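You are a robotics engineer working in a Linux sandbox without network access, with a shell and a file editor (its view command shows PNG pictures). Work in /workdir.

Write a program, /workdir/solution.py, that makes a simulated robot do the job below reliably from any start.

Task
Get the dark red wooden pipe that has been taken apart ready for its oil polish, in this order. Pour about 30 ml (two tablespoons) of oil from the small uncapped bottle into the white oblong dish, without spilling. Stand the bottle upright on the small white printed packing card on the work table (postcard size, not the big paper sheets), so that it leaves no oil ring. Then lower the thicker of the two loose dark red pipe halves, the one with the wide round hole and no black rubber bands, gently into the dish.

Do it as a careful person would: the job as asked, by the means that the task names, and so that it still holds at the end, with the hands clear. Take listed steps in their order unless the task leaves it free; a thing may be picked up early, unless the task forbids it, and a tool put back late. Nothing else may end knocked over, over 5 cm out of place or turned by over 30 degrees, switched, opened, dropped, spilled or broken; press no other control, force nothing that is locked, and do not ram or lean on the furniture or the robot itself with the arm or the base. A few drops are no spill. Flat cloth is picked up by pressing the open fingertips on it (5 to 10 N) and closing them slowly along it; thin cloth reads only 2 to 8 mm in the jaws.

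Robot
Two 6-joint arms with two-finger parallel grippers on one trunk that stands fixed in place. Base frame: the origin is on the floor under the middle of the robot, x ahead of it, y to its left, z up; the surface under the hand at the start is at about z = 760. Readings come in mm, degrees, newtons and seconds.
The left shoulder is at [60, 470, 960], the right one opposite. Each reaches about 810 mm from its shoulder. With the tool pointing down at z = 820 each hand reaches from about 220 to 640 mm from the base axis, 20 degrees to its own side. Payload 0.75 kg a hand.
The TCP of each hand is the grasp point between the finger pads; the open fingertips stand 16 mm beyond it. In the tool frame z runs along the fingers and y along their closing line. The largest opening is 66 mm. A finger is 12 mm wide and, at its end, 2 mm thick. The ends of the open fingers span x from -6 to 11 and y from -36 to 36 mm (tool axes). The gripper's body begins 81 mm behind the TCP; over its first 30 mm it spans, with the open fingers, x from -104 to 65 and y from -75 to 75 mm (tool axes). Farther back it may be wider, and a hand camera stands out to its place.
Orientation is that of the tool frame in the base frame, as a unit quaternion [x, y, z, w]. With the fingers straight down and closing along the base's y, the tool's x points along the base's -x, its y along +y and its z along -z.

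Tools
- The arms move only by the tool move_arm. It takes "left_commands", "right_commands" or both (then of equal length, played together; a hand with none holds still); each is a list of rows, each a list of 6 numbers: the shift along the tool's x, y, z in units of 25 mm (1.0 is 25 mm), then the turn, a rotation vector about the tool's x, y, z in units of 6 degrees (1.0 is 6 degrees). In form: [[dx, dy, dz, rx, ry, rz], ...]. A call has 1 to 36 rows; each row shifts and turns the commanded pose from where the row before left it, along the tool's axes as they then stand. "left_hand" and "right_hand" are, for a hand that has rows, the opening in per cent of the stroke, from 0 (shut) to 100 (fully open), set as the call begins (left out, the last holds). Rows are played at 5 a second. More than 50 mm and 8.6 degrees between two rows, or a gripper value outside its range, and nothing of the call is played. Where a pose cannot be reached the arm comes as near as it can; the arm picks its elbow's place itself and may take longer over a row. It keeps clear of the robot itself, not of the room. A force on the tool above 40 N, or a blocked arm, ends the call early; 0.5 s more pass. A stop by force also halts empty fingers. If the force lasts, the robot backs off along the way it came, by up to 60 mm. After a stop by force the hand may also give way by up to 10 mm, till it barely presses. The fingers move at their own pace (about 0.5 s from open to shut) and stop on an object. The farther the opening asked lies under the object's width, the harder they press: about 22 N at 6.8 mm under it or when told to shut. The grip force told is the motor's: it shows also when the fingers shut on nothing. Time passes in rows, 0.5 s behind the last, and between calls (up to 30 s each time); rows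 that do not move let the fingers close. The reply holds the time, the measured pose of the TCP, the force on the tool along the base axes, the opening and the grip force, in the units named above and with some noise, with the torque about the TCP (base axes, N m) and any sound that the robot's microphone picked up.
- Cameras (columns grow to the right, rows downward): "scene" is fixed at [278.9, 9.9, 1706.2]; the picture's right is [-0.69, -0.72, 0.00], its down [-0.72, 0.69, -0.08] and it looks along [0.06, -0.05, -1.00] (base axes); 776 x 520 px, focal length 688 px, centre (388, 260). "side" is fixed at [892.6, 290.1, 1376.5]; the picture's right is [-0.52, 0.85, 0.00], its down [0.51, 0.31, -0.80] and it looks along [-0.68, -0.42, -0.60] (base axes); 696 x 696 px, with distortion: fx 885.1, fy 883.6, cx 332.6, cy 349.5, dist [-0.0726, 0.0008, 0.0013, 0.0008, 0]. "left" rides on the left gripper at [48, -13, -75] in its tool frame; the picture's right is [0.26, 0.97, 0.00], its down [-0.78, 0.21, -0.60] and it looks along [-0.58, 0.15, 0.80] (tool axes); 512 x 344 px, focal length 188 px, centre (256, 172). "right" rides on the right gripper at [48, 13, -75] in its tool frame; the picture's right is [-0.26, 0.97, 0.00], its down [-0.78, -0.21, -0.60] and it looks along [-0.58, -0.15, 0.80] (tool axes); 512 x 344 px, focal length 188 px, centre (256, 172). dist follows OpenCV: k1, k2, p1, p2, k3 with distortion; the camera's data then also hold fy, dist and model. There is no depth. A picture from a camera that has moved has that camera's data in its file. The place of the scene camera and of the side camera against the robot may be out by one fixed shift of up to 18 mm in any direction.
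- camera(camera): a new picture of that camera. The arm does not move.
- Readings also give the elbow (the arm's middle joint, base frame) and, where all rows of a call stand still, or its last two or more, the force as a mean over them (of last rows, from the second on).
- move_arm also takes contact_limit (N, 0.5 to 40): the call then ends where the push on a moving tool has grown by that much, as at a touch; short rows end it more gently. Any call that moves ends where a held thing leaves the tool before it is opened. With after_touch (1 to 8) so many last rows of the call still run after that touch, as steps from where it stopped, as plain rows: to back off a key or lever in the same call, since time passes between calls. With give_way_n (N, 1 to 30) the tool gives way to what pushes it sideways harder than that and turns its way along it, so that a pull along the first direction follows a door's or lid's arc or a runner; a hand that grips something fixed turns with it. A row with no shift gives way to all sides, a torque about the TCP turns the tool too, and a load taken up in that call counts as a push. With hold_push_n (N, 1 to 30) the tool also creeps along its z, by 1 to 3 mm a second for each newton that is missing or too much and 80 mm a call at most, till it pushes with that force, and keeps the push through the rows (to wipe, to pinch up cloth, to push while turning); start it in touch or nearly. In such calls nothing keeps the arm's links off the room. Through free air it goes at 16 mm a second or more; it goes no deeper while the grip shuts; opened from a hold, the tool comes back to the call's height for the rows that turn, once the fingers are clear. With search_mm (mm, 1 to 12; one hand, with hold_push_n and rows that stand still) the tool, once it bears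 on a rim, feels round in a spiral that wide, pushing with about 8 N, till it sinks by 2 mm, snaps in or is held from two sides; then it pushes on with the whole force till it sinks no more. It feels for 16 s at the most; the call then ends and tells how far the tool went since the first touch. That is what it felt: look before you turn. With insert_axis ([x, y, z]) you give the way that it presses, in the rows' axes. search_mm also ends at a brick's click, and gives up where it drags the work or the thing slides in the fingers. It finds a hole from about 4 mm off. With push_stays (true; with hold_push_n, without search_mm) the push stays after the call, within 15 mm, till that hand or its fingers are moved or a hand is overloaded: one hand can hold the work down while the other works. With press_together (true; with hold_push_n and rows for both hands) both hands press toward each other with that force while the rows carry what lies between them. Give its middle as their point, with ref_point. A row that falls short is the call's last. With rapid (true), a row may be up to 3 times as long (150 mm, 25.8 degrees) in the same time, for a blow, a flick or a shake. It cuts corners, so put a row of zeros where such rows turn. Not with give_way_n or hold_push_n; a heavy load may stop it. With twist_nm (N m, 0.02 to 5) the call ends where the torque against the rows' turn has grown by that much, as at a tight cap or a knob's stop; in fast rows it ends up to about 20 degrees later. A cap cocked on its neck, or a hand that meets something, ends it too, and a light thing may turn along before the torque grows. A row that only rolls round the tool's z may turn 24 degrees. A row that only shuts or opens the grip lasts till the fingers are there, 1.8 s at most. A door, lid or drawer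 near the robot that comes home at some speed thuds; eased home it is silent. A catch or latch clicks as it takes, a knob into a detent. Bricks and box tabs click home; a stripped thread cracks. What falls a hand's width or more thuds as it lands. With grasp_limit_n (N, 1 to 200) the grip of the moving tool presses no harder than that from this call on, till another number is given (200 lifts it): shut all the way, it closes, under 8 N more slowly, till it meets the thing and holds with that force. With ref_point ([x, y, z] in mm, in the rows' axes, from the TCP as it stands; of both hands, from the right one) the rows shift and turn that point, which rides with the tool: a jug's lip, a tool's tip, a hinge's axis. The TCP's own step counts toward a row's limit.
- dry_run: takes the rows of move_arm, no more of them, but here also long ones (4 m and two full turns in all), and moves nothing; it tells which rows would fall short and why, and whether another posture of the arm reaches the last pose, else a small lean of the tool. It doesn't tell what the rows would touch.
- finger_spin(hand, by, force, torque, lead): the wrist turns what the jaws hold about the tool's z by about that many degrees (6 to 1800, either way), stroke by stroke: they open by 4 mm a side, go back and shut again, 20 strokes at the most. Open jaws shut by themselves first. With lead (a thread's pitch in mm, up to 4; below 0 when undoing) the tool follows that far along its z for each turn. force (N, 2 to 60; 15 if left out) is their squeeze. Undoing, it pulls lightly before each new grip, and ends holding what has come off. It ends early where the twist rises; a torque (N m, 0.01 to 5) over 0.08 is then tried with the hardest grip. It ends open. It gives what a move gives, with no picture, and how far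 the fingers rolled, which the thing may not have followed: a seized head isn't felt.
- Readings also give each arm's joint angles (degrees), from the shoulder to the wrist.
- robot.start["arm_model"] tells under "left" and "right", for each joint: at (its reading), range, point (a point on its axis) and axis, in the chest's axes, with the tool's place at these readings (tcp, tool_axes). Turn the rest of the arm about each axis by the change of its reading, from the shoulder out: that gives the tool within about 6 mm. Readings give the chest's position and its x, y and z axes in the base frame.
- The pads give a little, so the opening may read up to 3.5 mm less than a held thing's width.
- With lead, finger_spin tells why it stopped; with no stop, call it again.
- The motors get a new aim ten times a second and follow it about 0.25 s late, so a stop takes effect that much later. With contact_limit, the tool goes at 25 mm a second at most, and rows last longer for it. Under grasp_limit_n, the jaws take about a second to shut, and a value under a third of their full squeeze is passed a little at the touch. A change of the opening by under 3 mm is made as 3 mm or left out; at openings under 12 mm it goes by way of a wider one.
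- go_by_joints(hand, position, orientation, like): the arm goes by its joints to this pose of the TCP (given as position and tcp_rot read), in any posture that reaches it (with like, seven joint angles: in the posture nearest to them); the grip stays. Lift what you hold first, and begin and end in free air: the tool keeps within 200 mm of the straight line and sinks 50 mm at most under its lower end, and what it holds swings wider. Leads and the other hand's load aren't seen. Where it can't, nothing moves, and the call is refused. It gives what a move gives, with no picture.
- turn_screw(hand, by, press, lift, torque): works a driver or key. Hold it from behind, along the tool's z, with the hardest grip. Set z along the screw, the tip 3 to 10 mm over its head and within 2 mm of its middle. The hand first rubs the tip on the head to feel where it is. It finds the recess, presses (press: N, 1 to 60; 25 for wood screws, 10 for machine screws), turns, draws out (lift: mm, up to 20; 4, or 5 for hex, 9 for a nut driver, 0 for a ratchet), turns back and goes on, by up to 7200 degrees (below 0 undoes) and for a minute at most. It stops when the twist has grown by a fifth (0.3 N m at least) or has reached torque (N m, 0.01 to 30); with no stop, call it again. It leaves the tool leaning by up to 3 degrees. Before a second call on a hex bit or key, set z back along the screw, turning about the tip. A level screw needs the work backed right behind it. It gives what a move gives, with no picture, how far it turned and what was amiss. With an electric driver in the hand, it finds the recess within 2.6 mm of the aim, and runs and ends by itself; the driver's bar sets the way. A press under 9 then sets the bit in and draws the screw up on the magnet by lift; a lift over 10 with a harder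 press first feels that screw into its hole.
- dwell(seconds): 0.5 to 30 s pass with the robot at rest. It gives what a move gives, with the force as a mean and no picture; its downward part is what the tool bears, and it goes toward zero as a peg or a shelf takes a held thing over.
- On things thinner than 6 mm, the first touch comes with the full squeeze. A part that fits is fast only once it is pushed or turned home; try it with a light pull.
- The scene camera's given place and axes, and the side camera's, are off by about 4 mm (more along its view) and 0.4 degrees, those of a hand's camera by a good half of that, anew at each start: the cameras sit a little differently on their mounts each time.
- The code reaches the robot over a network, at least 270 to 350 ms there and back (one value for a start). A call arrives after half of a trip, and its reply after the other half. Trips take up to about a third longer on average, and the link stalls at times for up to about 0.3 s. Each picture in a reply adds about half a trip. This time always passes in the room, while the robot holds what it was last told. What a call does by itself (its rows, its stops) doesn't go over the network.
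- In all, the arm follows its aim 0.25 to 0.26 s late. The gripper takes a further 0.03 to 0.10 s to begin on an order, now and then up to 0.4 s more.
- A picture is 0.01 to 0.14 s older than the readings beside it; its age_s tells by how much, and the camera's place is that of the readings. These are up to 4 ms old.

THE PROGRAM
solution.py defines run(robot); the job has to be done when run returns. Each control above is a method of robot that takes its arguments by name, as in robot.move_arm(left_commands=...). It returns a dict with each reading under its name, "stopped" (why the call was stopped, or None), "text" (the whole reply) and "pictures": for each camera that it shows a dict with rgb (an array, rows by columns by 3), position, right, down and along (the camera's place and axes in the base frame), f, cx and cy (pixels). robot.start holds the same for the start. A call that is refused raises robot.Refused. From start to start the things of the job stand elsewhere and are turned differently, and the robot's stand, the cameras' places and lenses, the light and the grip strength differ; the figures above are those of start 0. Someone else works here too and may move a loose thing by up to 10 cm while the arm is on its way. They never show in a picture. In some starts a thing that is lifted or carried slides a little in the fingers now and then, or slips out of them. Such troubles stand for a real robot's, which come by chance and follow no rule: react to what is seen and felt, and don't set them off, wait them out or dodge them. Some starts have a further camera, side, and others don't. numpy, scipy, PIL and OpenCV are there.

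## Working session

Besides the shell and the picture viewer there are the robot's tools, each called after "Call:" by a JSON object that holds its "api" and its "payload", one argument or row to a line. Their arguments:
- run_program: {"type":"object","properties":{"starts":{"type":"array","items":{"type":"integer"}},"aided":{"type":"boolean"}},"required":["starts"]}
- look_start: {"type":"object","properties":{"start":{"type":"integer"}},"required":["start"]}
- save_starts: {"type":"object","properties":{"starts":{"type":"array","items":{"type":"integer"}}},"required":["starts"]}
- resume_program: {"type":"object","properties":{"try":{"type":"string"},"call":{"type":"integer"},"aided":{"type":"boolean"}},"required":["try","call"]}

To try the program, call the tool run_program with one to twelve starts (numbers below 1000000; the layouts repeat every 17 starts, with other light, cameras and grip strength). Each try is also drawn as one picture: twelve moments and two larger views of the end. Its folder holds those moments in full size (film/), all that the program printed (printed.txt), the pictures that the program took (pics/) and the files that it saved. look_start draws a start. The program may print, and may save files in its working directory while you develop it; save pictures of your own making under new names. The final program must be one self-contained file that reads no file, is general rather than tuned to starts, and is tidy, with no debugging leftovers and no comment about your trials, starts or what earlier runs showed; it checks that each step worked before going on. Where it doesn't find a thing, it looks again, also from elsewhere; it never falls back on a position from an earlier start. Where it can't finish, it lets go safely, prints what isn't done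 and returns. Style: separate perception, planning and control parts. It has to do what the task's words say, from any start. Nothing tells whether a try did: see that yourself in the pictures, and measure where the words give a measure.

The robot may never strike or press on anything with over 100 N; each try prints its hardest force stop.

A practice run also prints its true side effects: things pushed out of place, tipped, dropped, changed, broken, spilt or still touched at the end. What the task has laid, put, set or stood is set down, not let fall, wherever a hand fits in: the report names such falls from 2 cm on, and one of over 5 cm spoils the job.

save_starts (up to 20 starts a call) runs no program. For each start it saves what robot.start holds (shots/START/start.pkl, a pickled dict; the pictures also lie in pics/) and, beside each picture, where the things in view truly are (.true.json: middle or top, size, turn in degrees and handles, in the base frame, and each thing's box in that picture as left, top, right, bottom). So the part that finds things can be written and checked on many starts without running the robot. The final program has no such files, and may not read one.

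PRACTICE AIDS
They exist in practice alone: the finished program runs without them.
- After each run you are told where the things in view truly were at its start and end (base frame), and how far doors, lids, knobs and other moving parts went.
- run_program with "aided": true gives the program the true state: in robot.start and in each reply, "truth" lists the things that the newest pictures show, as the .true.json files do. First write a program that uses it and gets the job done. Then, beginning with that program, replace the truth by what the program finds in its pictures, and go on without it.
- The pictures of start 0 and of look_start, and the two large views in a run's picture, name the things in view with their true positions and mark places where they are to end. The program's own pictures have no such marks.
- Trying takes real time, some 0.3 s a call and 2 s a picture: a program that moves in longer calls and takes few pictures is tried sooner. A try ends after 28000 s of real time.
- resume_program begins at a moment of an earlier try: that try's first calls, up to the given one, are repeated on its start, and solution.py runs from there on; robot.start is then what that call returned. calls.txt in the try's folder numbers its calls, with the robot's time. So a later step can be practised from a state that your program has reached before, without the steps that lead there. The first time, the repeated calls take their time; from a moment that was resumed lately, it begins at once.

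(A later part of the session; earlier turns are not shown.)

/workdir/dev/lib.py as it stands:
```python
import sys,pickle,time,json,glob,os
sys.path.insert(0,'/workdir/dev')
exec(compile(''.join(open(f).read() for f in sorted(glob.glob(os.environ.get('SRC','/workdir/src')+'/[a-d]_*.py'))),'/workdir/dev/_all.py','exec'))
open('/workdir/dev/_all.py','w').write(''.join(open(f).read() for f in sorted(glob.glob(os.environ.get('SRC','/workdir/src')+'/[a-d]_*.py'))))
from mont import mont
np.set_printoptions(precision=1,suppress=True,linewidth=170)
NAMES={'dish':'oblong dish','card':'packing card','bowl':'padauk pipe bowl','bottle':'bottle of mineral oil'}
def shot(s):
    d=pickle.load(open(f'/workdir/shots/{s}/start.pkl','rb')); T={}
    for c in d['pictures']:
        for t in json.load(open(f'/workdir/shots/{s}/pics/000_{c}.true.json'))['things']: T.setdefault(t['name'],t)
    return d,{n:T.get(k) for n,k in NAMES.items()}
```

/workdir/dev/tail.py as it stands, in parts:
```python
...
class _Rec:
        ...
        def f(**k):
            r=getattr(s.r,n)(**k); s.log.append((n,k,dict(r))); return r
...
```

```bash
tail -n 5 /tmp/e1 | cut -c1-200; tail -n 5 /tmp/e2 | cut -c1-200; head -n 3 /tmp/h2
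```

```text
Traceback (most recent call last):
  File "/workdir/dev/t65.py", line 20, in <module>
    print(json.dumps([os.path.basename(path)[:-4],d['n'],name,round(float(np.degrees(np.arccos(w.pose(name).R[2,2])))),bool(d['seen']),round(float(np.linalg.norm(s[:3])+40*np.linalg.norm(s[3:])),1),re
                                                              ~~~~~^^^^^^^^^^^^^^^^^^^^^^^^^^^^^^^^^^^^^^^^^^^^^^^^^^^
ValueError: cannot convert float NaN to integer
Traceback (most recent call last):
  File "/workdir/dev/t65.py", line 20, in <module>
    print(json.dumps([os.path.basename(path)[:-4],d['n'],name,round(float(np.degrees(np.arccos(w.pose(name).R[2,2])))),bool(d['seen']),round(float(np.linalg.norm(s[:3])+40*np.linalg.norm(s[3:])),1),re
                                                              ~~~~~^^^^^^^^^^^^^^^^^^^^^^^^^^^^^^^^^^^^^^^^^^^^^^^^^^^
ValueError: cannot convert float NaN to integer
["017_start222", 28, "bottle", 0, true, 1.5, [[0, 0, 1.5, {"ring": [27, 28], "foot": [12, 12], "wall": [14, 14]}], [1, 0, 2.6, {"ring": [27, 28], "foot": [12, 12], "wall": [13, 14]}], [1, 14, 3.8, {"ring": [28, 28], "foot": [12, 12], "wall": [14, 15]}], [1, 28, 25.4, {"ring": [9, 28], "foot": [0, 1], "wall": [19, 25]}], [2, 7, 3.5, {"ring": [28, 28], "foot": [12, 12], "wall": [13, 14]}]]]
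["017_start222", 30, "bottle", 1, true, 0.2, [[0, 0, 0.2, {"ring": [26, 28], "foot": [12, 12], "wall": [12, 14]}]]]
["017_start222", 36, "bottle", 0, true, 0.2, [[0, 0, 0.2, {"ring": [28, 28], "foot": [11, 12], "wall": [10, 14]}], [1, 0, 1.7, {"ring": [28, 28], "foot": [12, 12], "wall": [13, 14]}], [1, 14, 20.8, {"ring": [12, 28], "foot": [0, 2], "wall": [19, 24]}], [1, 28, 29.3, {"ring": [13, 28], "foot": [0, 1], "wall": [19, 26]}], [2, 7, 1.7, {"ring": [28, 28], "foot": [12, 12], "wall": [13, 14]}]]]
```

```bash
cd /workdir/dev && sed -i 's/np.arccos(w.pose(name).R\[2,2\])/np.arccos(min(1,w.pose(name).R[2,2]))/' t65.py && export OMP_NUM_THREADS=1 OPENBLAS_NUM_THREADS=1 && (python3 t65.py $(awk 'NR%2' /tmp/all.txt) > /tmp/h1 2>/tmp/e1 & python3 t65.py $(awk 'NR%2==0' /tmp/all.txt) > /tmp/h2 2>/tmp/e2; wait); wc -l /tmp/h1 /tmp/h2; cat /tmp/e1 /tmp/e2 | tail -n 3 | cut -c1-200
```

```text
   349 /tmp/h1
   360 /tmp/h2
   709 total
```

```bash
cd /workdir/dev && cat > t66.py <<'E'
import json,numpy as np
R=[json.loads(l) for f in ('/tmp/h1','/tmp/h2') for l in open(f)]
fmt=lambda h:f"{h[2]:.0f}mm "+','.join(f'{k[0]}{a}/{b}' for k,(a,b) in h[3].items())
print('--- first hypothesis not accepted at once')
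for run,n,name,tilt,seen,ch,res in R:
    a,b=res[0][3].get('ring' if name=='bottle' else 'outline',(0,0))
    if a/max(b,14)<=0.8 and not (run=='030_start368' and n>33): print(run[:3],run[-3:],n,name,tilt,seen,ch,' | '.join(map(fmt,res)))
print('--- false fits when first is good')
F=[]
for run,n,name,tilt,seen,ch,res in R:
    part='ring' if name=='bottle' else 'outline'; a,b=res[0][3].get(part,(0,0))
    if a/max(b,14)>0.8 and run!='030_start368':
        for h in res[1:]:
            if h[2]>10:
                a,b=h[3].get(part,(0,0)); c,d=h[3].get('foot',(0,0)); F.append((name,a/max(b,14),c/max(d,12),sum(v[0] for v in h[3].values())/max(1,sum(v[1] for v in h[3].values())),fmt(h)))
for nm in ('bottle','bowl'):
  for i in (1,2,3): print(nm,len([f for f in F if f[0]==nm]),[f[4] for f in sorted([f for f in F if f[0]==nm],key=lambda f:-f[i])[:6]])
T=[(sum(v[0] for v in r[6][0][3].values())/max(1,sum(v[1] for v in r[6][0][3].values())),r[3],fmt(r[6][0])) for r in R if r[2]=='bottle' and r[6][0][3].get('ring',(0,0))[0]>22]
print('true all-part share',np.percentile([t[0] for t in T],[0,2,10,50]),sorted(T)[:6])
E
python3 t66.py | cut -c1-260
```

```text
--- first hypothesis not accepted at once
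017 221 109 bottle 0 True 5.1 0mm r7/28,f3/12,w10/14 | 5mm r24/28,f11/12,w14/14 | 23mm r12/28,w18/25 | 40mm r13/28,w11/18 | 4mm r27/28,f3/12,w12/13
017 221 145 bowl 0 True 6.4 0mm o17/26,h5/11 | 6mm o27/27,h13/13 | 6mm o27/27,h13/13 | 32mm o21/35,h3/14 | 7mm o26/26
017 223 133 bowl 0 True 1.2 0mm o25/38,h11/11 | 1mm o32/34,h11/11 | 7mm o32/38,h11/11 | 28mm o18/44,h0/14 | 7mm o28/33,h11/11
017 223 135 bowl 0 True 5.3 1mm o19/34,h11/11 | 5mm o28/33,h11/11 | 6mm o27/33,h11/11 | 21mm o33/43,h4/14 | 6mm o28/33,h11/11
017 228 132 bowl 0 True 6.7 1mm o24/34,h11/11 | 7mm o34/34,h10/10 | 5mm o35/35,h10/10 | 32mm o17/40,h3/14 | 7mm o34/34,h10/10
017 231 142 bowl 0 True 2.2 0mm o16/24,h4/12 | 2mm o25/25,h14/14 | 2mm o25/25,h14/14 | 29mm o12/32,h3/14 | 2mm o25/25,h14/14
017 234 43 bottle 69 True 7.1 0mm r22/28,f8/12,w10/14 | 7mm r28/28,f7/12,w7/14 | 6mm r22/28,f5/12,w11/16 | 39mm r14/28,w12/19 | 8mm r26/28,f4/12,w8/12
017 234 151 bowl 0 True 6.7 0mm o20/39,h11/11 | 7mm o36/41,h11/11 | 6mm o34/41,h11/11 | 21mm o32/42,h3/14 | 6mm o29/34,h10/10
017 236 108 bottle 0 True 1.9 0mm r21/28,f12/12,w13/14 | 2mm r28/28,f11/12,w14/14 | 6mm r21/28,f1/12,w14/17 | 30mm r7/28,f0/1,w21/26 | 4mm r28/28,f6/12,w14/14
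017 236 138 bowl 1 True 2.1 0mm o15/36,h5/9 | 2mm o37/38,h11/11 | 7mm o34/34,h7/10 | 35mm o25/38,h1/14 | 7mm o35/35,h7/10
017 236 141 bowl 0 True 6.0 0mm o21/38,h11/11 | 6mm o28/32,h10/10 | 5mm o26/32,h10/10 | 36mm o24/39,h0/14 | 6mm o30/32,h10/10
018 238 44 bottle 69 True 1.4 0mm r16/28,f1/12,w14/14 | 1mm r28/28,f2/12,w14/14 | 17mm r13/28,f0/12,w16/18 | 43mm r12/28,w11/18 | 5mm r28/28,f9/12,w12/12
018 238 107 bottle 1 True 5.8 1mm r9/28,f4/12,w14/14 | 6mm r28/28,f2/12,w12/16 | 6mm r28/28,f0/12,w13/16 | 34mm r12/28,w19/24 | 6mm r28/28,f1/12,w13/16
018 238 114 bottle 1 True 7.3 0mm r5/28,f2/12,w13/16 | 7mm r25/28,f2/12,w11/18 | 10mm r28/28,f1/12,w15/19 | 37mm r22/28 | 10mm r28/28,f2/12,w15/19
018 238 117 bottle 1 True 4.6 1mm r19/28,f3/12,w10/18 | 5mm r27/28,f2/12,w15/20 | 6mm r26/28,f1/12,w15/20 | 29mm r22/28 | 12mm r22/28,f3/12,w13/15
018 242 31 bottle 0 True 0.9 1mm r9/9,f12/12,w14/14 | 2mm r9/9,f12/12,w14/14 | 6mm r9/9,f5/12,w16/16 | 33mm r8/24,w16/23 | 3mm r9/9,f12/12,w14/14
018 242 165 bowl 0 True 3.0 0mm o5/22,h2/11 | 3mm o23/23,h11/11 | 3mm o23/23,h11/11 | 36mm o20/34,h3/14 | 3mm o23/23,h11/11
018 246 31 bottle 0 False 0.0 0mm r2/2,f12/12,w14/14 | 3mm f12/12,w14/15 | 2mm r2/2,f12/12,w15/15 | 22mm r4/10,f0/7,w19/21 | 3mm r0/6,f12/12,w15/15
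018 246 33 bottle 0 False 0.0 0mm r6/6,f12/12,w13/14 | 1mm r6/6,f12/12,w13/14 | 13mm r1/2,f7/12,w17/17 | 31mm r6/19,w19/24 | 21mm r3/24,f9/12,w17/18
018 246 147 bowl 0 True 2.8 0mm o8/26,h3/14 | 3mm o23/23,h14/14 | 3mm o23/23,h14/14 | 26mm o13/30,h4/14 | 3mm o23/23,h14/14
018 248 73 bottle 1 True 7.9 1mm r21/28,f2/12,w13/15 | 8mm r26/28,f2/12,w10/16 | 22mm r15/28,w19/24 | 24mm r12/28,w19/24 | 14mm r20/28,f9/12,w10/16
018 248 150 bottle 1 True 3.6 0mm r16/28,f3/12,w12/16 | 4mm r28/28,f9/11,w13/17 | 2mm r28/28,f3/12,w12/16 | 26mm r14/28,w19/25 | 2mm r28/28,f2/12,w12/16
018 248 191 bowl 0 True 5.4 0mm o8/23,h3/14 | 5mm o41/46,h11/11 | 9mm o16/25,h5/14 | 39mm o19/37,h3/14 | 6mm o41/46,h11/11
018 248 213 bowl 1 True 5.7 0mm o0/20,h5/11 | 6mm o23/23,h14/14 | 6mm o23/23,h14/14 | 33mm o15/30,h0/14 | 6mm o24/24,h14/14
018 250 31 bottle 0 False 0.0 1mm r6/6,f12/12,w14/14 | 2mm r6/6,f12/12,w13/14 | 10mm r5/5,f0/12,w16/17 | 23mm r2/5,f0/4,w21/23 | 11mm r0/1,f8/12,w15/15
018 250 43 bottle 69 True 0.2 0mm r21/28,f6/12,w13/14 | 3mm r21/28,f11/12,w14/15 | 22mm r12/28,f0/1,w19/23 | 31mm r7/28,w17/23 | 4mm r21/28,f11/12,w14/15
018 250 154 bowl 0 True 3.2 0mm o1/19,h3/11 | 3mm o23/23,h14/14 | 3mm o23/23,h14/14 | 28mm o12/27,h3/14 | 3mm o23/23,h14/14
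018 254 140 bowl 0 True 2.7 0mm o4/24,h2/9 | 3mm o24/24,h10/10 | 2mm o24/24,h10/10 | 24mm o12/29,h4/11 | 3mm o24/24,h10/10
024 241 36 bottle 1 True 45.0 0mm r3/28,f0/12,w11/14 | 5mm r5/28,f0/12,w13/15 | 14mm r5/28,f0/6,w16/19 | 45mm r28/28,w8/24 | 13mm r5/28,f0/12,w12/15
024 241 38 bottle 1 True 4.6 1mm r3/28,w7/24 | 5mm r27/28 | 7mm r26/28 | 27mm r22/28 | 10mm r27/28
024 266 31 bottle 0 False 0.0 1mm f12/12,w13/14 | 5mm r0/3,f12/12,w15/15 | 6mm r0/2,f12/12,w15/15 | 30mm r0/24,w15/22 | 6mm r0/3,f12/12,w15/15
024 266 33 bottle 0 False 0.0 2mm r5/5,f12/12,w13/14 | 4mm r5/5,f12/12,w14/14 | 17mm r0/2,f0/2,w20/21 | 27mm r0/16,w20/25 | 14mm r0/6,f11/12,w15/16
027 307 38 bottle 0 True 1.6 0mm r22/28,f12/12,w14/14 | 2mm r25/28,f12/12,w14/14 | 3mm r25/28,f10/12,w14/14 | 30mm r15/28,w17/25 | 4mm r26/28,f12/12,w14/14
027 307 40 bottle 69 True 2.7 0mm r13/23,f0/12,w14/14 | 3mm r22/22,f9/12,w13/13 | 23mm r13/28,f0/5,w19/22 | 44mm r10/28,w12/21 | 10mm r21/23,f0/12,w9/9
027 307 75 bottle 0 True 5.6 0mm r9/28,f2/12,w11/13 | 6mm r24/28,f12/12,w14/14 | 16mm r9/28,f0/5,w16/19 | 30mm r15/28,w15/24 | 6mm r24/28,f12/12,w14/14
027 307 83 bottle 0 True 1.6 0mm r20/28,f10/12,w14/14 | 2mm r25/28,f12/12,w15/15 | 12mm r6/28,f0/6,w16/19 | 30mm r13/28,w19/25 | 3mm r27/28,f1/12,w11/13
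027 307 114 bowl 0 True 3.0 0mm o0/24,h5/13 | 3mm o44/46,h10/10 | 3mm o43/45,h10/10 | 38mm o36/57,h3/14 | 3mm o44/46,h10/10
027 314 34 bottle 1 True 25.0 0mm r0/14,f2/12,w14/14 | 14mm r10/21,f2/12,w17/18 | 25mm r28/28,f0/5,w24/24 | 25mm r28/28,f0/4,w24/24 | 35mm r12/24,f0/12,w12/19
027 314 63 bottle 0 True 4.3 1mm r15/21,f11/12,w14/14 | 4mm r19/20,f12/12,w15/15 | 5mm r19/20,f12/12,w16/16 | 27mm r11/28,f0/2,w21/26 | 5mm r19/20,f12/12,w15/15
027 314 66 bottle 4 True 0.2 0mm r11/12,f12/12,w14/15 | 1mm r11/12,f12/12,w15/15 | 21mm r8/26,f0/2,w21/25 | 29mm r13/26 | 1mm r11/12,f12/12,w15/15
027 314 73 bottle 69 True 2.0 0mm r17/28,f9/12,w14/15 | 2mm r25/28,f10/12,w12/15 | 2mm r26/28,f10/12,w13/15 | 28mm r12/28,f1/12,w20/22 | 2mm r25/28,f10/12,w13/15
027 314 103 bottle 1 True 2.7 0mm r17/28,f10/12,w14/15 | 3mm r25/28,f10/12,w14/15 | 23mm r14/28,f0/2,w19/25 | 24mm r14/28,f0/4,w20/26 | 2mm r22/28,f10/12,w14/15
027 314 143 bowl 0 True 4.1 0mm o1/22,h1/12 | 4mm o25/25,h12/12 | 4mm o25/25,h12/12 | 40mm o16/36,h3/14 | 4mm o25/25,h12/12
029 326 61 bottle 1 True 4.1 0mm r16/28,f10/12,w7/14 | 4mm r27/28,f1/12,w9/14 | 4mm r27/28,f10/12,w9/14 | 27mm r12/28,f0/1,w15/25 | 4mm r27/28,f11/12,w11/14
029 326 65 bottle 69 True 3.8 0mm r19/28,f2/12,w9/14 | 4mm r27/28,f12/12,w10/14 | 19mm r11/28,f1/5,w22/22 | 26mm r12/28,f0/3,w21/24 | 3mm r27/28,f10/12,w11/15
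029 335 38 bottle 0 False 0.0 1mm r6/6,f12/12,w13/14 | 2mm r6/6,f12/12,w13/14 | 6mm r6/6,f3/12,w15/16 | 31mm r6/25,f0/2,w19/26 | 2mm r6/6,f12/12,w13/14
029 335 57 bottle 70 True 0.4 0mm r20/28,f11/12,w13/14 | 4mm r21/28,f12/12,w15/15 | 18mm r13/28,f0/7,w19/22 | 30mm r6/28,f0/1,w20/25 | 4mm r21/28,f12/12,w15/15
029 335 116 bottle 0 True 2.1 0mm r19/28,f4/12,w14/14 | 2mm r28/28,f12/12,w14/14 | 19mm r13/28,f0/6,w15/21 | 22mm r7/28,f0/1,w16/25 | 2mm r28/28,f12/12,w14/14
029 335 186 bowl 0 True 6.3 0mm o6/23,h2/13 | 6mm o26/26,h14/14 | 6mm o26/26,h14/14 | 52mm o34/46,h0/14 | 6mm o26/26,h14/14
029 344 64 bottle 1 True 1.5 0mm r15/28,f11/12,w13/14 | 2mm r26/28,f12/12,w14/14 | 2mm r26/28,f12/12,w14/14 | 28mm r11/28,w20/24 | 12mm r24/28,f5/12,w8/9
029 344 192 bowl 0 True 3.7 0mm o4/23,h2/11 | 4mm o22/22,h14/14 | 4mm o22/22,h14/14 | 47mm o17/35,h0/14 | 4mm o21/21,h14/14
030 357 33 bottle 1 True 34.9 3mm r5/28,f1/12,w11/14 | 7mm r5/28,f2/12,w11/13 | 35mm r27/28,f0/2,w19/26 | 35mm r27/28,f0/2,w19/26 | 34mm r24/28,f0/10,w20/26
030 357 35 bottle 0 True 1.1 0mm r22/28,f1/2,w21/26 | 1mm r27/28,f1/2,w21/26 | 1mm r27/28,f0/1,w22/26 | 36mm r22/28,w10/12 | 1mm r27/28,f1/2,w20/26
030 357 37 bottle 0 True 3.1 0mm r7/28,f0/2,w19/26 | 3mm r27/28,f0/1,w26/26 | 3mm r27/28,f0/1,w23/26 | 38mm r22/28,w10/12 | 2mm r27/28,f1/2,w19/26
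030 357 72 bottle 69 True 2.5 0mm r17/28,f8/12,w14/14 | 2mm r28/28,f10/12,w15/15 | 21mm r10/28,f0/2,w20/24 | 46mm r12/28,w14/20 | 3mm r28/28,f10/12,w15/15
030 357 117 bottle 1 True 3.2 1mm r6/28,f5/12,w14/15 | 3mm r28/28,f4/12,w11/14 | 22mm r11/28,f0/1,w20/25 | 26mm r9/28,f0/1,w20/26 | 4mm r28/28,f11/12,w15/15
030 357 156 bowl 1 True 6.8 0mm o16/28 | 7mm o27/27 | 15mm o23/31,h5/14 | 17mm o22/32,h5/14 | 7mm o27/27
030 361 31 bottle 0 False 0.0 1mm r8/8,f12/12,w13/14 | 2mm r8/8,f12/12,w13/14 | 10mm r0/1,f9/12,w15/16 | 33mm r9/25,w16/24 | 7mm r2/15,f12/12,w14/14
030 361 44 bottle 70 True 5.6 0mm r20/28,f3/12,w13/14 | 6mm r26/28,f10/12,w12/12 | 14mm r8/28,f1/7,w19/20 | 30mm r7/28,w21/24 | 6mm r26/28,f10/12,w12/12
030 361 86 bottle 1 True 6.2 0mm r22/28,f0/12,w10/12 | 6mm r27/28,f12/12,w13/14 | 6mm r27/28,f12/12,w14/14 | 31mm r11/28,f0/1,w20/26 | 10mm r20/28,f11/12,w9/9
030 361 94 bottle 1 True 1.0 0mm r19/28,f12/12,w14/14 | 1mm r28/28,f12/12,w14/14 | 16mm r12/28,f0/3,w20/22 | 23mm r11/28,w17/23 | 1mm r28/28,f12/12,w14/14
030 361 128 bowl 0 True 3.0 0mm o4/24,h1/11 | 3mm o28/28,h11/11 | 3mm o28/28,h11/11 | 40mm o24/41,h3/14 | 3mm o28/28,h11/11
030 363 31 bottle 0 True 1.1 1mm r9/9,f12/12,w13/13 | 2mm r9/9,f12/12,w14/14 | 18mm r3/8,f0/9,w18/20 | 31mm r6/24,f0/1,w19/26 | 2mm r9/9,f12/12,w14/14
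030 363 137 bowl 0 True 2.6 0mm o2/22,h4/11 | 3mm o25/25,h13/13 | 2mm o25/25,h13/13 | 26mm o13/29,h3/14 | 3mm o25/25,h13/13
030 365 60 bottle 1 True 3.8 0mm r5/28,f6/12,w13/14 | 4mm r27/28,f12/12,w14/14 | 21mm r10/28,f0/4,w22/22 | 28mm r10/28,w19/25 | 4mm r27/28,f12/12,w15/15
030 365 64 bottle 69 True 3.1 0mm r16/28,f1/12,w8/15 | 3mm r28/28,f4/12,w13/14 | 22mm r12/28,w20/21 | 25mm r14/28,w19/23 | 6mm r28/28,f8/12,w13/13
030 365 115 bottle 0 True 7.9 0mm r9/28,f3/12,w10/14 | 8mm r26/28,f11/12,w15/15 | 8mm r26/28,f9/9,w14/15 | 25mm r8/28,w19/22 | 7mm r28/28,f10/12,w14/15
030 365 151 bowl 0 True 2.6 0mm o1/22,h5/14 | 3mm o22/22,h11/11 | 3mm o22/22,h11/11 | 30mm o17/32,h3/14 | 3mm o23/23,h11/11
030 367 133 bowl 0 True 1.9 0mm o7/25,h5/14 | 2mm o26/26,h14/14 | 2mm o26/26,h14/14 | 22mm o17/34,h4/14 | 2mm o26/26,h14/14
017 222 131 bowl 1 True 1.3 0mm o15/21,h11/12 | 1mm o19/19,h13/13 | 1mm o19/19,h13/13 | 22mm o12/24,h3/14 | 1mm o19/19,h13/13
017 222 134 bowl 0 True 4.2 1mm o14/22,h4/14 | 4mm o37/40,h11/11 | 12mm o15/26,h5/14 | 27mm o11/31,h3/14 | 3mm o37/44,h11/11
017 226 40 bottle 69 True 2.5 0mm r11/28,f0/12,w5/14 | 2mm r27/28,f10/12,w6/13 | 12mm r10/28,f0/3,w16/20 | 30mm r9/28,w14/21 | 4mm r27/28,f9/12,w9/14
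017 226 103 bottle 1 True 5.4 0mm r6/28,f2/12,w7/13 | 5mm r27/28,f4/12,w13/14 | 6mm r11/28,f8/8,w10/16 | 31mm r12/28,w21/24 | 7mm r27/28,f7/9,w14/15
017 226 141 bowl 0 True 2.9 0mm o4/22,h5/11 | 3mm o23/23,h14/14 | 3mm o23/23,h14/14 | 37mm o17/37,h3/14 | 3mm o23/23,h14/14
017 230 136 bowl 1 True 2.1 0mm o3/25,h4/14 | 2mm o22/22,h12/12 | 2mm o22/22,h12/12 | 33mm o3/44,h3/14 | 2mm o22/22,h12/12
017 232 28 bottle 0 False 0.0 1mm r1/1,f12/12,w14/14 | 6mm r0/4,f12/12,w14/14 | 6mm f12/12,w15/15 | 36mm r6/28,w12/23 | 7mm r0/4,f12/12,w15/15
017 232 30 bottle 0 False 0.0 1mm r3/3,f12/12,w14/14 | 4mm r0/1,f12/12,w13/14 | 16mm r0/7,f0/7,w18/20 | 35mm r4/21,w15/23 | 14mm r0/3,f11/12,w15/16
017 232 109 bottle 0 True 1.3 0mm r19/28,f3/12,w13/13 | 1mm r26/28,f1/12,w12/13 | 1mm r26/28,f3/12,w14/14 | 40mm r9/28,w19/25 | 5mm r26/28,f12/12,w14/15
017 232 151 bowl 0 True 2.1 0mm o6/22,h5/12 | 2mm o21/21,h14/14 | 2mm o21/21,h14/14 | 24mm o11/26,h6/14 | 2mm o21/21,h14/14
017 235 158 bowl 0 True 2.9 0mm o6/26,h3/14 | 3mm o21/21,h14/14 | 3mm o21/21,h14/14 | 39mm o16/39,h3/14 | 3mm o21/21,h14/14
017 237 136 bowl 0 True 2.3 0mm o1/24,h3/10 | 2mm o23/23,h11/11 | 2mm o23/23,h11/11 | 36mm o20/34,h4/14 | 2mm o23/23,h11/11
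018 241 33 bottle 1 False 0.0 0mm r0/28,f0/12,w3/14 | 5mm r5/28,f0/12,w6/15 | 16mm r3/28,f0/5,w10/19 | 38mm r15/28 | 28mm r4/20,f0/7,w15/18
018 241 35 bottle 0 False 0.0 0mm r0/28,f0/12,w3/14 | 18mm r5/28,f0/12,w12/15 | 31mm r14/28,w11/22 | 34mm r15/28,w14/22 | 26mm r7/28,f0/3,w16/22
018 241 37 bottle 3 True 38.9 0mm r2/28,f0/12,w3/14 | 21mm r5/18,f0/12,w8/11 | 18mm r5/28,f0/2,w14/20 | 39mm r28/28,w2/22 | 21mm r8/28,f0/2,w16/19
018 241 60 bottle 0 False 0.0 0mm r0/28,f0/12,w3/14 | 7mm r5/28,f0/12,w10/15 | 24mm r10/28,w15/23 | 36mm r15/28,w12/19 | 37mm r17/28,w19/24
018 241 62 bottle 0 True 39.1 0mm r1/28,f0/12,w4/14 | 6mm r4/28,f0/12,w10/14 | 24mm r11/28,w15/23 | 37mm r15/28,w12/19 | 39mm r28/28
018 241 90 bottle 0 True 29.0 0mm r0/28,f0/12,w11/14 | 5mm r3/28,f0/12,w13/14 | 29mm r26/28,f0/2,w20/26 | 29mm r26/28,f0/1,w22/26 | 29mm r26/28,f0/2,w21/26
018 241 120 bottle 0 True 22.6 0mm r2/28,f1/12,w12/14 | 2mm r5/28,f3/12,w13/14 | 23mm r28/28,f0/2,w18/24 | 23mm r28/28,f0/1,w20/24 | 23mm r28/28,f0/2,w18/24
018 241 149 bottle 1 True 5.2 0mm r19/28,f2/12,w13/14 | 5mm r28/28,f2/12,w12/14 | 8mm r28/28,f11/12,w15/16 | 26mm r13/28,f0/2,w22/24 | 6mm r28/28,f2/12,w11/14
018 241 159 bottle 69 True 7.7 0mm r2/28,f0/12,w11/14 | 8mm r26/28,f1/12,w14/18 | 8mm r26/28,f1/12,w15/18 | 38mm r12/28 | 8mm r26/28,f1/12,w15/18
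018 241 235 bottle 1 True 5.2 2mm r7/28,f4/12,w11/18 | 5mm r27/28,f3/12,w12/18 | 6mm r27/28,f2/12,w12/18 | 30mm r20/28,w21/26 | 7mm r27/28,f0/12,w5/16
018 241 290 bowl 1 True 3.3 0mm o3/22,h2/11 | 3mm o27/27,h10/10 | 3mm o26/26,h10/10 | 38mm o19/38,h3/14 | 3mm o27/27,h10/10
018 244 31 bottle 0 True 1.3 1mm r9/9,f12/12,w13/14 | 2mm r9/9,f12/12,w13/14 | 16mm r1/3,f0/12,w17/20 | 33mm r9/23,w15/24 | 3mm r9/9,f12/12,w13/14
018 244 152 bowl 0 True 2.7 0mm o1/22,h5/12 | 3mm o22/22,h10/10 | 3mm o23/28,h10/10 | 31mm o20/34,h3/14 | 3mm o23/26,h10/10
018 247 163 bowl 0 True 2.1 0mm o14/22,h8/12 | 2mm o22/22,h12/12 | 2mm o22/22,h12/12 | 37mm o19/31,h0/14 | 2mm o22/22,h12/12
018 249 31 bottle 0 False 0.0 1mm r1/1,f12/12,w14/14 | 6mm r2/5,f12/12,w14/14 | 7mm r1/1,f12/12,w15/15 | 30mm r10/25,w15/23 | 8mm r1/4,f12/12,w14/14
018 249 33 bottle 0 False 0.0 1mm r1/1,f12/12,w13/14 | 4mm f12/12,w14/14 | 16mm r1/7,f0/7,w20/20 | 36mm r12/21,w18/24 | 4mm r1/1,f12/12,w15/15
018 249 116 bottle 1 True 8.3 0mm r7/28,f4/12,w13/14 | 8mm r27/28,f6/12,w17/17 | 9mm r27/28,f6/12,w17/17 | 43mm r21/28 | 9mm r27/28,f6/12,w16/17
018 249 162 bowl 0 True 8.3 0mm o15/25,h4/12 | 8mm o25/25,h12/12 | 6mm o26/27,h4/11 | 33mm o32/45,h0/14 | 8mm o25/25,h12/12
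018 251 147 bowl 0 True 7.4 0mm o34/43,h10/10 | 7mm o49/52,h9/9 | 6mm o46/52,h9/9 | 23mm o33/50,h4/12 | 8mm o49/52,h9/9
018 256 43 bottle 70 True 7.8 0mm r3/28,f1/12,w10/14 | 8mm r22/28,f1/11,w16/16 | 19mm r8/28,w20/21 | 43mm r11/28,w14/15 | 8mm r22/28,f2/9,w15/16
018 256 102 bottle 1 True 1.0 1mm r20/28,f1/10,w9/16 | 6mm r20/28,f4/4,w11/16 | 7mm r21/28,f3/3,w13/16 | 38mm r14/28,w14/15 | 6mm r21/28,f4/4,w11/16
018 256 109 bottle 1 True 0.3 0mm r21/28,f3/9,w11/16 | 6mm r22/28,f5/5,w16/16 | 5mm r22/28,f4/5,w13/16 | 32mm r10/28,w16/18 | 7mm r22/28,f5/6,w14/16
018 256 110 bottle 1 True 5.3 0mm r17/28,f2/8,w12/16 | 5mm r22/28,f5/5,w16/16 | 5mm r22/28,f4/5,w15/16 | 37mm r14/28,w11/12 | 10mm r17/28,w16/20
018 256 112 bottle 1 True 0.2 0mm r21/28,f5/5,w15/16 | 0mm r22/28,f4/5,w15/16 | 0mm r22/28,f4/4,w15/16 | 39mm r12/28,w10/12 | 2mm r22/28,f6/6,w15/16
018 256 143 bowl 0 True 4.7 0mm o0/23,h2/12 | 5mm o22/22,h14/14 | 5mm o22/22,h14/14 | 40mm o15/34,h3/14 | 4mm o22/22,h14/14
024 262 130 bowl 0 True 6.2 0mm o6/48,h4/9 | 6mm o35/40,h10/10 | 6mm o32/34,h8/10 | 32mm o25/38,h0/14 | 6mm o33/35,h10/10
024 270 105 bottle 1 True 1.6 0mm r21/28,f12/12,w13/14 | 2mm r28/28,f12/12,w13/14 | 3mm r28/28,f10/12,w13/14 | 25mm r7/28,f0/1,w19/24 | 3mm r28/28,f11/12,w13/14
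024 270 107 bottle 2 True 1.2 1mm r20/28,f12/12,w14/14 | 1mm r27/28,f12/12,w14/14 | 12mm r19/28,f0/12,w17/17 | 26mm r10/28,f0/1,w19/25 | 4mm r27/28,f11/12,w12/14
027 308 40 bottle 69 True 4.4 0mm r17/28,f3/12,w8/21 | 4mm r27/28,f9/12,w11/17 | 18mm r19/28,f1/6,w15/23 | 27mm r14/28,f0/1,w17/26 | 7mm r23/28,f10/12,w9/14
027 321 40 bottle 69 True 3.2 0mm r9/25,f1/12,w13/14 | 3mm r27/27,f11/12,w15/15 | 3mm r27/27,f11/12,w16/16 | 40mm r5/28,w12/19 | 3mm r27/27,f10/12,w15/15
027 321 71 bottle 0 True 1.3 1mm r22/28,f12/12,w15/15 | 1mm r28/28,f12/12,w15/15 | 2mm r28/28,f12/12,w15/15 | 37mm r9/28,w11/19 | 18mm r23/28,f10/12,w9/9
027 321 76 bottle 0 True 3.9 0mm r16/28,f2/12,w15/15 | 4mm r28/28,f12/12,w15/16 | 4mm r28/28,f12/12,w15/16 | 37mm r13/28,w14/20 | 4mm r28/28,f12/12,w15/16
027 321 108 bowl 0 True 8.6 0mm o3/40,h7/10 | 9mm o36/38,h11/11 | 9mm o32/34,h11/11 | 39mm o27/39,h0/14 | 9mm o31/33,h11/11
029 333 61 bottle 69 True 3.0 0mm r9/21,f2/12,w7/14 | 3mm r21/21,f10/12,w11/15 | 24mm r12/28,f1/4,w22/24 | 39mm r14/28,w16/22 | 3mm r21/21,f10/12,w11/15
029 341 60 bottle 1 True 5.0 0mm r9/28,f2/12,w8/14 | 5mm r28/28,f12/12,w15/15 | 4mm r28/28,f12/12,w11/15 | 30mm r12/28,w20/25 | 5mm r28/28,f12/12,w15/15
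029 341 198 bowl 0 True 2.5 0mm o1/22,h2/12 | 2mm o25/25,h13/13 | 2mm o25/25,h14/14 | 27mm o11/28,h5/14 | 3mm o25/25,h14/14
029 341 230 bottle 1 True 0.7 0mm r22/28,f12/12,w12/14 | 1mm r27/28,f12/12,w14/14 | 1mm r28/28,f12/12,w12/14 | 30mm r11/28,w18/25 | 5mm r28/28,f12/12,w11/14
029 348 70 bottle 70 True 1.7 0mm r19/28,f12/12,w14/14 | 2mm r28/28,f12/12,w14/14 | 21mm r12/28,w20/23 | 42mm r9/28,w13/19 | 3mm r28/28,f3/12,w13/13
029 348 134 bottle 0 True 2.2 0mm r21/28,f12/12,w11/14 | 2mm r28/28,f12/12,w14/14 | 4mm r22/28,f0/12,w16/16 | 29mm r8/28,w15/23 | 6mm r27/28,f4/12,w10/12
029 348 196 bowl 0 True 8.5 2mm o21/34,h8/11 | 8mm o35/40,h11/11 | 8mm o25/34,h11/11 | 35mm o25/38,h1/14 | 9mm o27/34,h10/10
029 348 204 bowl 0 True 3.0 0mm o14/39,h4/10 | 3mm o39/40,h10/10 | 3mm o39/40,h10/10 | 18mm o32/43,h4/14 | 4mm o38/39,h10/10
030 358 133 bowl 0 True 2.5 0mm o16/23,h5/11 | 2mm o26/26,h14/14 | 2mm o26/26,h14/14 | 29mm o11/29,h3/14 | 3mm o26/26,h14/14
030 360 100 bottle 1 True 4.7 0mm r21/28,f3/12,w9/13 | 5mm r27/28,f12/12,w14/14 | 6mm r27/28,f10/12,w12/14 | 22mm r6/28,f0/4,w19/21 | 6mm r27/28,f11/12,w11/14
030 360 102 bottle 0 True 1.2 1mm r19/28,f12/12,w14/14 | 1mm r27/28,f12/12,w14/14 | 16mm r21/28,f0/10,w19/19 | 30mm r9/28,w18/25 | 1mm r27/28,f12/12,w14/14
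030 360 132 bowl 0 True 1.9 0mm o15/28,h7/14 | 2mm o27/27,h14/14 | 2mm o27/27,h14/14 | 25mm o15/36,h3/14 | 2mm o27/27,h14/14
030 362 126 bowl 0 True 7.8 0mm o10/22,h8/13 | 8mm o22/22,h14/14 | 8mm o22/22,h14/14 | 44mm o17/36,h1/14 | 8mm o22/22,h14/14
030 364 44 bottle 70 True 1.3 0mm r20/28,f12/12,w14/14 | 1mm r28/28,f12/12,w14/14 | 4mm r28/28,f3/12,w13/14 | 31mm r10/28,w17/25 | 4mm r28/28,f4/12,w12/12
030 364 86 bottle 1 True 1.2 0mm r19/28,f12/12,w13/14 | 1mm r27/28,f12/12,w13/14 | 2mm r27/28,f11/12,w13/14 | 37mm r18/28,w15/24 | 2mm r27/28,f11/12,w13/14
030 364 122 bowl 0 True 8.4 3mm o39/52,h9/9 | 4mm o39/52,h9/9 | 8mm o48/52,h8/8 | 35mm o26/55,h2/14 | 9mm o47/52,h8/8
030 364 128 bowl 0 True 3.5 0mm o18/38,h4/8 | 4mm o33/33,h5/9 | 4mm o33/33,h6/9 | 40mm o30/40,h0/14 | 3mm o33/33,h9/10
030 366 136 bowl 1 True 1.5 0mm o20/26,h9/14 | 2mm o24/24,h12/12 | 2mm o24/24,h12/12 | 31mm o19/36,h0/14 | 2mm o24/24,h12/12
030 366 139 bowl 1 True 1.6 0mm o7/24,h1/12 | 2mm o26/26,h11/11 | 2mm o26/26,h11/11 | 30mm o20/34,h0/14 | 2mm o26/26,h11/11
030 368 31 bottle 0 True 38.7 1mm r2/2,f12/12,w14/14 | 4mm r1/5,f12/12,w14/14 | 7mm r1/1,f12/12,w15/15 | 39mm r17/26,w16/25 | 4mm r1/1,f12/12,w15/15
030 368 33 bottle 11 True 0.5 0mm r12/19,w17/25 | 3mm r13/19,f0/1,w19/26 | 2mm r14/20,w18/25 | 19mm r12/28,w3/15 | 2mm r13/20,w17/25
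--- false fits when first is good
bottle 153 ['16mm r28/28', '10mm r26/28,f7/12,w7/10', '16mm r24/28,f12/12,w8/8', '16mm r23/28,f11/12,w6/8', '13mm r23/28,f7/12,w10/10', '15mm r22/28,f8/12,w6/8']
bottle 153 ['16mm r24/28,f12/12,w8/8', '17mm r20/28,f12/12,w8/8', '16mm r23/28,f11/12,w6/8', '15mm r22/28,f9/12,w8/8', '15mm r22/28,f8/12,w6/8', '17mm r19/28,f8/12,w8/8']
bottle 153 ['16mm r28/28', '16mm r24/28,f12/12,w8/8', '16mm r23/28,f11/12,w6/8', '17mm r20/28,f12/12,w8/8', '15mm r22/28,f9/12,w8/8', '10mm r26/28,f7/12,w7/10']
bowl 42 ['20mm o29/37,h4/14', '22mm o32/42,h4/14', '22mm o30/42,h2/14', '37mm o17/27,h3/14', '33mm o20/32,h0/14', '39mm o33/53,h3/14']
bowl 42 ['41mm o31/52,h2/14', '22mm o32/42,h4/14', '20mm o29/37,h4/14', '24mm o12/28,h4/14', '24mm o16/34,h5/14', '22mm o30/42,h2/14']
bowl 42 ['20mm o29/37,h4/14', '22mm o32/42,h4/14', '22mm o30/42,h2/14', '39mm o33/53,h3/14', '25mm o26/43,h3/13', '41mm o31/52,h2/14']
true all-part share [0.57142857 0.7037037  0.77777778 0.94444444] [(0.5714285714285714, 69, '0mm r27/28,f2/12,w3/16'), (0.6363636363636364, 2, '1mm r26/28,f0/1,w9/26'), (0.660377358490566, 1, '0mm r27/28,f1/12,w7/13'), (0.6666666666666666, 69, '0mm r25/28,f0/1
```

```bash
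cd /workdir; ls; wc -l src/*; cat build.sh; cat src/a_base.py
```

```text
__pycache__
build.sh
dev
pics
runs
shots
solution.py
src
start0
viz
  189 src/a_base.py
  700 src/b_perception.py
  340 src/c_planning.py
  455 src/d_control.py
 1684 total
#!/bin/bash
cd /workdir; cat src/[a-d]_*.py > solution.py
if [ "$1" = dev ]; then cat dev/tail.py >> solution.py; fi
python3 -m py_compile solution.py
"""Oil a wooden pipe: pour 30 ml into the dish, stand the bottle on the card, lay the pipe bowl in the dish.

The file has three parts. Perception fits the known shapes of the things to the pictures, and with
them the errors of the arms' joint readings. Planning picks grips, spots and paths that keep clear
of everything. Control moves the arms, and checks each step before it goes on.
Lengths are in mm, angles in radians, places in the robot's base frame.
"""
import copy
import itertools
from collections import namedtuple
from functools import lru_cache

import cv2
import numpy as np
from scipy import ndimage
from scipy.spatial import cKDTree
from scipy.spatial.transform import Rotation

DEG = np.pi / 180
UP = np.array([0.0, 0.0, 1.0])
HANDS = ("left", "right")
OTHER = dict(zip(HANDS, HANDS[::-1]))

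OIL_WANTED = 30.0          # ml
OIL_PER_TILT = 4.8 / DEG   # ml that rise above the lip of the nearly level bottle as it tilts on
PUDDLE_DEPTH = 2.5         # the depth to which the oil spreads on a flat floor
TABLE_Z = 760.0
FULL_OPENING = 66.0

DISH_HALF = (112.0, 55.0)
DISH_RIM_HALF = (110.2, 52.4)
DISH_FLOOR_HALF = (100.0, 43.0)
DISH_FLOOR_Z, DISH_RIM_Z, DISH_CONTENTS_Z = 4.0, 16.0, 28.0
CARD_HALF, CARD_Z = (63.5, 38.0), 1.8
BOTTLE_RADIUS, BOTTLE_HEIGHT, SHOULDER_Z = 23.0, 123.0, 90.0
WALL_RADIUS, OIL_RADIUS, OIL_BOTTOM_Z = 22.3, 20.8, 3.0
RING_RADIUS, RING_THICKNESS, RING_Z = 11.6, 3.2, 108.0
BOWL_HALF = (22.2, 12.7)   # a wedge, tall at its -x end, where the hole is
BOWL_TALL, BOWL_LOW = 34.7, 22.6
BOWL_PINS = (-14.0, 20.0)  # how far its brass pins reach to either side
HOLE_X, HOLE_RADIUS = -7.6, 7.3


class Failure(Exception):
    """A step that cannot be done."""


class Setback(Failure):
    """A step that did not work, and may be tried again."""


def unit(v):
    v = np.asarray(v, float)
    return v / np.maximum(np.linalg.norm(v, axis=-1, keepdims=True), 1e-12)


def turn(rotvec):
    return cv2.Rodrigues(np.asarray(rotvec, float))[0]


def yawed(angle):
    return turn(UP * angle)


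def rotvec(matrix):
    return Rotation.from_matrix(matrix).as_rotvec()


def bearing(v):
    return np.arctan2(v[1], v[0])


class Pose(namedtuple("Pose", "p R")):
    """A place and an orientation; the columns of R are the frame's axes."""

    def apply(self, points):
        return np.asarray(points, float) @ self.R.T + self.p

    def inverse(self):
        return Pose(-self.R.T @ self.p, self.R.T)

    def __matmul__(self, other):
        return Pose(self.apply(other.p), self.R @ other.R)

    def shifted(self, by):
        return Pose(self.p + by, self.R)

    def to(self, goal):
        """The shift and the rotation vector that lead to the goal."""
        return np.concatenate([goal.p - self.p, rotvec(goal.R @ self.R.T)])


def small_move(six):
    return Pose(np.asarray(six[:3], float), turn(six[3:]))


def read_pose(reading, hand):
    return Pose(np.array(reading[hand + "_position"], float),
                Rotation.from_quat(reading[hand + "_tcp_rot"]).as_matrix())


def slab(*sections):
    """The corners of a convex body, from its cross-sections (z, least x, most x, least y, most y)."""
    return np.array([[x, y, z] for z, x0, x1, y0, y1 in sections for x in (x0, x1) for y in (y0, y1)], float)


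def block(xs, ys, zs):
    return slab((zs[0], *xs, *ys), (zs[1], *xs, *ys))


PLATFORM = block((-300, 187), (-700, 700), (780, 852))
PALM = [block((-30, 28), (-75, 75), (-135, -81)), block((-125, -30), (-26, 26), (-155, -92)),
        block((28, 65), (-25, 25), (-97, -73)), block((-35, 35), (-35, 35), (-220, -135))]


def fingers(opening):
    y = opening / 2
    tip, middle, root = (17, -7, 10, y, y + 4), (-35, -20, 20, y, y + 22), (-81, -32, 32, y, y + 34)
    return [body * [1, side, 1] for body in (slab(tip, middle), slab(middle, root)) for side in (-1, 1)]


class Chain:
    """The kinematics of one arm: waist, shoulder, elbow, forearm roll, wrist pitch and wrist roll."""

    ELBOW, FOREARM_ROLL, WRIST_PITCH, WRIST_ROLL = 2, 3, 4, 5
    TIGHTEST_FOLD = 163 * DEG      # of the elbow, with the hand still clear of the upper arm
    LEVER = np.array([1.0, 1.0, 1.0, 120.0, 120.0, 120.0])

    def __init__(self, start, hand):
        model = start["arm_model"][hand]
        chest = Pose(np.array(start["chest position"], float), np.array(start["chest axes"], float).T)
        limits = np.radians(model["range"])
        self.hand = hand
        self.moving = np.flatnonzero(limits[:, 1] > limits[:, 0])
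        self.limits = limits[self.moving] + [5 * DEG, -5 * DEG]
        self.limits[self.ELBOW, 1] = self.TIGHTEST_FOLD
        self.zero = np.radians(model["at"])[self.moving]
        self.points = chest.apply(np.array(model["point"])[self.moving])
        self.axes = unit(np.array(model["axis"])[self.moving] @ chest.R.T)
        self.tool = Pose(chest.apply(model["tcp"]),
                         Rotation.from_matrix(chest.R @ np.array(model["tool_axes"]).T).as_matrix())
        self.shoulder = self.points[1]

    def read(self, reading):
        return np.radians(reading[self.hand + "_joint angles"])[self.moving]

    def links(self, q):
        """The tool's pose, and a point and the direction of each joint's axis."""
        pose, points, axes = Pose(np.zeros(3), np.eye(3)), [], []
        for point, axis, angle in zip(self.points, self.axes, q - self.zero):
            points.append(pose.apply(point))
            axes.append(pose.R @ axis)
            step = turn(axis * angle)
            pose = pose @ Pose(point - step @ point, step)
        return pose @ self.tool, np.array(points), np.array(axes)

    def pose(self, q):
        return self.links(q)[0]

    def limbs(self, q):
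        """The upper arm and the forearm as convex bodies."""
        _, points, axes = self.links(q)
        frames = [(points[1], points[2], 55), (points[2], points[4], 40)]
        return [Pose(a, np.column_stack([axes[2], np.cross(unit(b - a), axes[2]), unit(b - a)])).apply(
            block((-half, half), (-half, half), (-25, np.linalg.norm(b - a) + 25))) for a, b, half in frames]

    def step(self, q, error, roll_damping):
        """The change of the joints that makes good a small error of the tool's pose."""
        pose, points, axes = self.links(q)
        slopes = np.vstack([np.cross(axes, pose.p - points).T, axes.T]) * self.LEVER[:, None]
        damping = np.full(6, 4.0)
        damping[self.FOREARM_ROLL] = roll_damping
        return np.linalg.solve(slopes.T @ slopes + np.diag(damping ** 2), slopes.T @ (error * self.LEVER))

    def solve(self, goal, q=None):
        """The joints (near q) that reach the goal, without rolling the forearm if that will do; None if out of reach."""
        if q is None:
            swing = bearing(goal.apply(-100 * UP) - self.shoulder) - bearing(self.points[4] - self.shoulder)
            q = np.array([self.zero[0] + swing * np.sign(self.axes[0, 2]), 25 * DEG, 100 * DEG, 0, 0, 0])
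        for roll_damping in (1e6, 4.0):
            for _ in range(20):
                error = self.pose(q).to(goal)
                step = self.step(q, error, roll_damping)
                if np.abs(step).max() < 2e-4:
                    break
                q = np.clip(q + step * min(1, 0.7 / np.abs(step).max()), *self.limits.T)
            if np.linalg.norm(error[:3]) < 0.6 and np.linalg.norm(error[3:]) < 1.5 * DEG:
                return q
        return None
```

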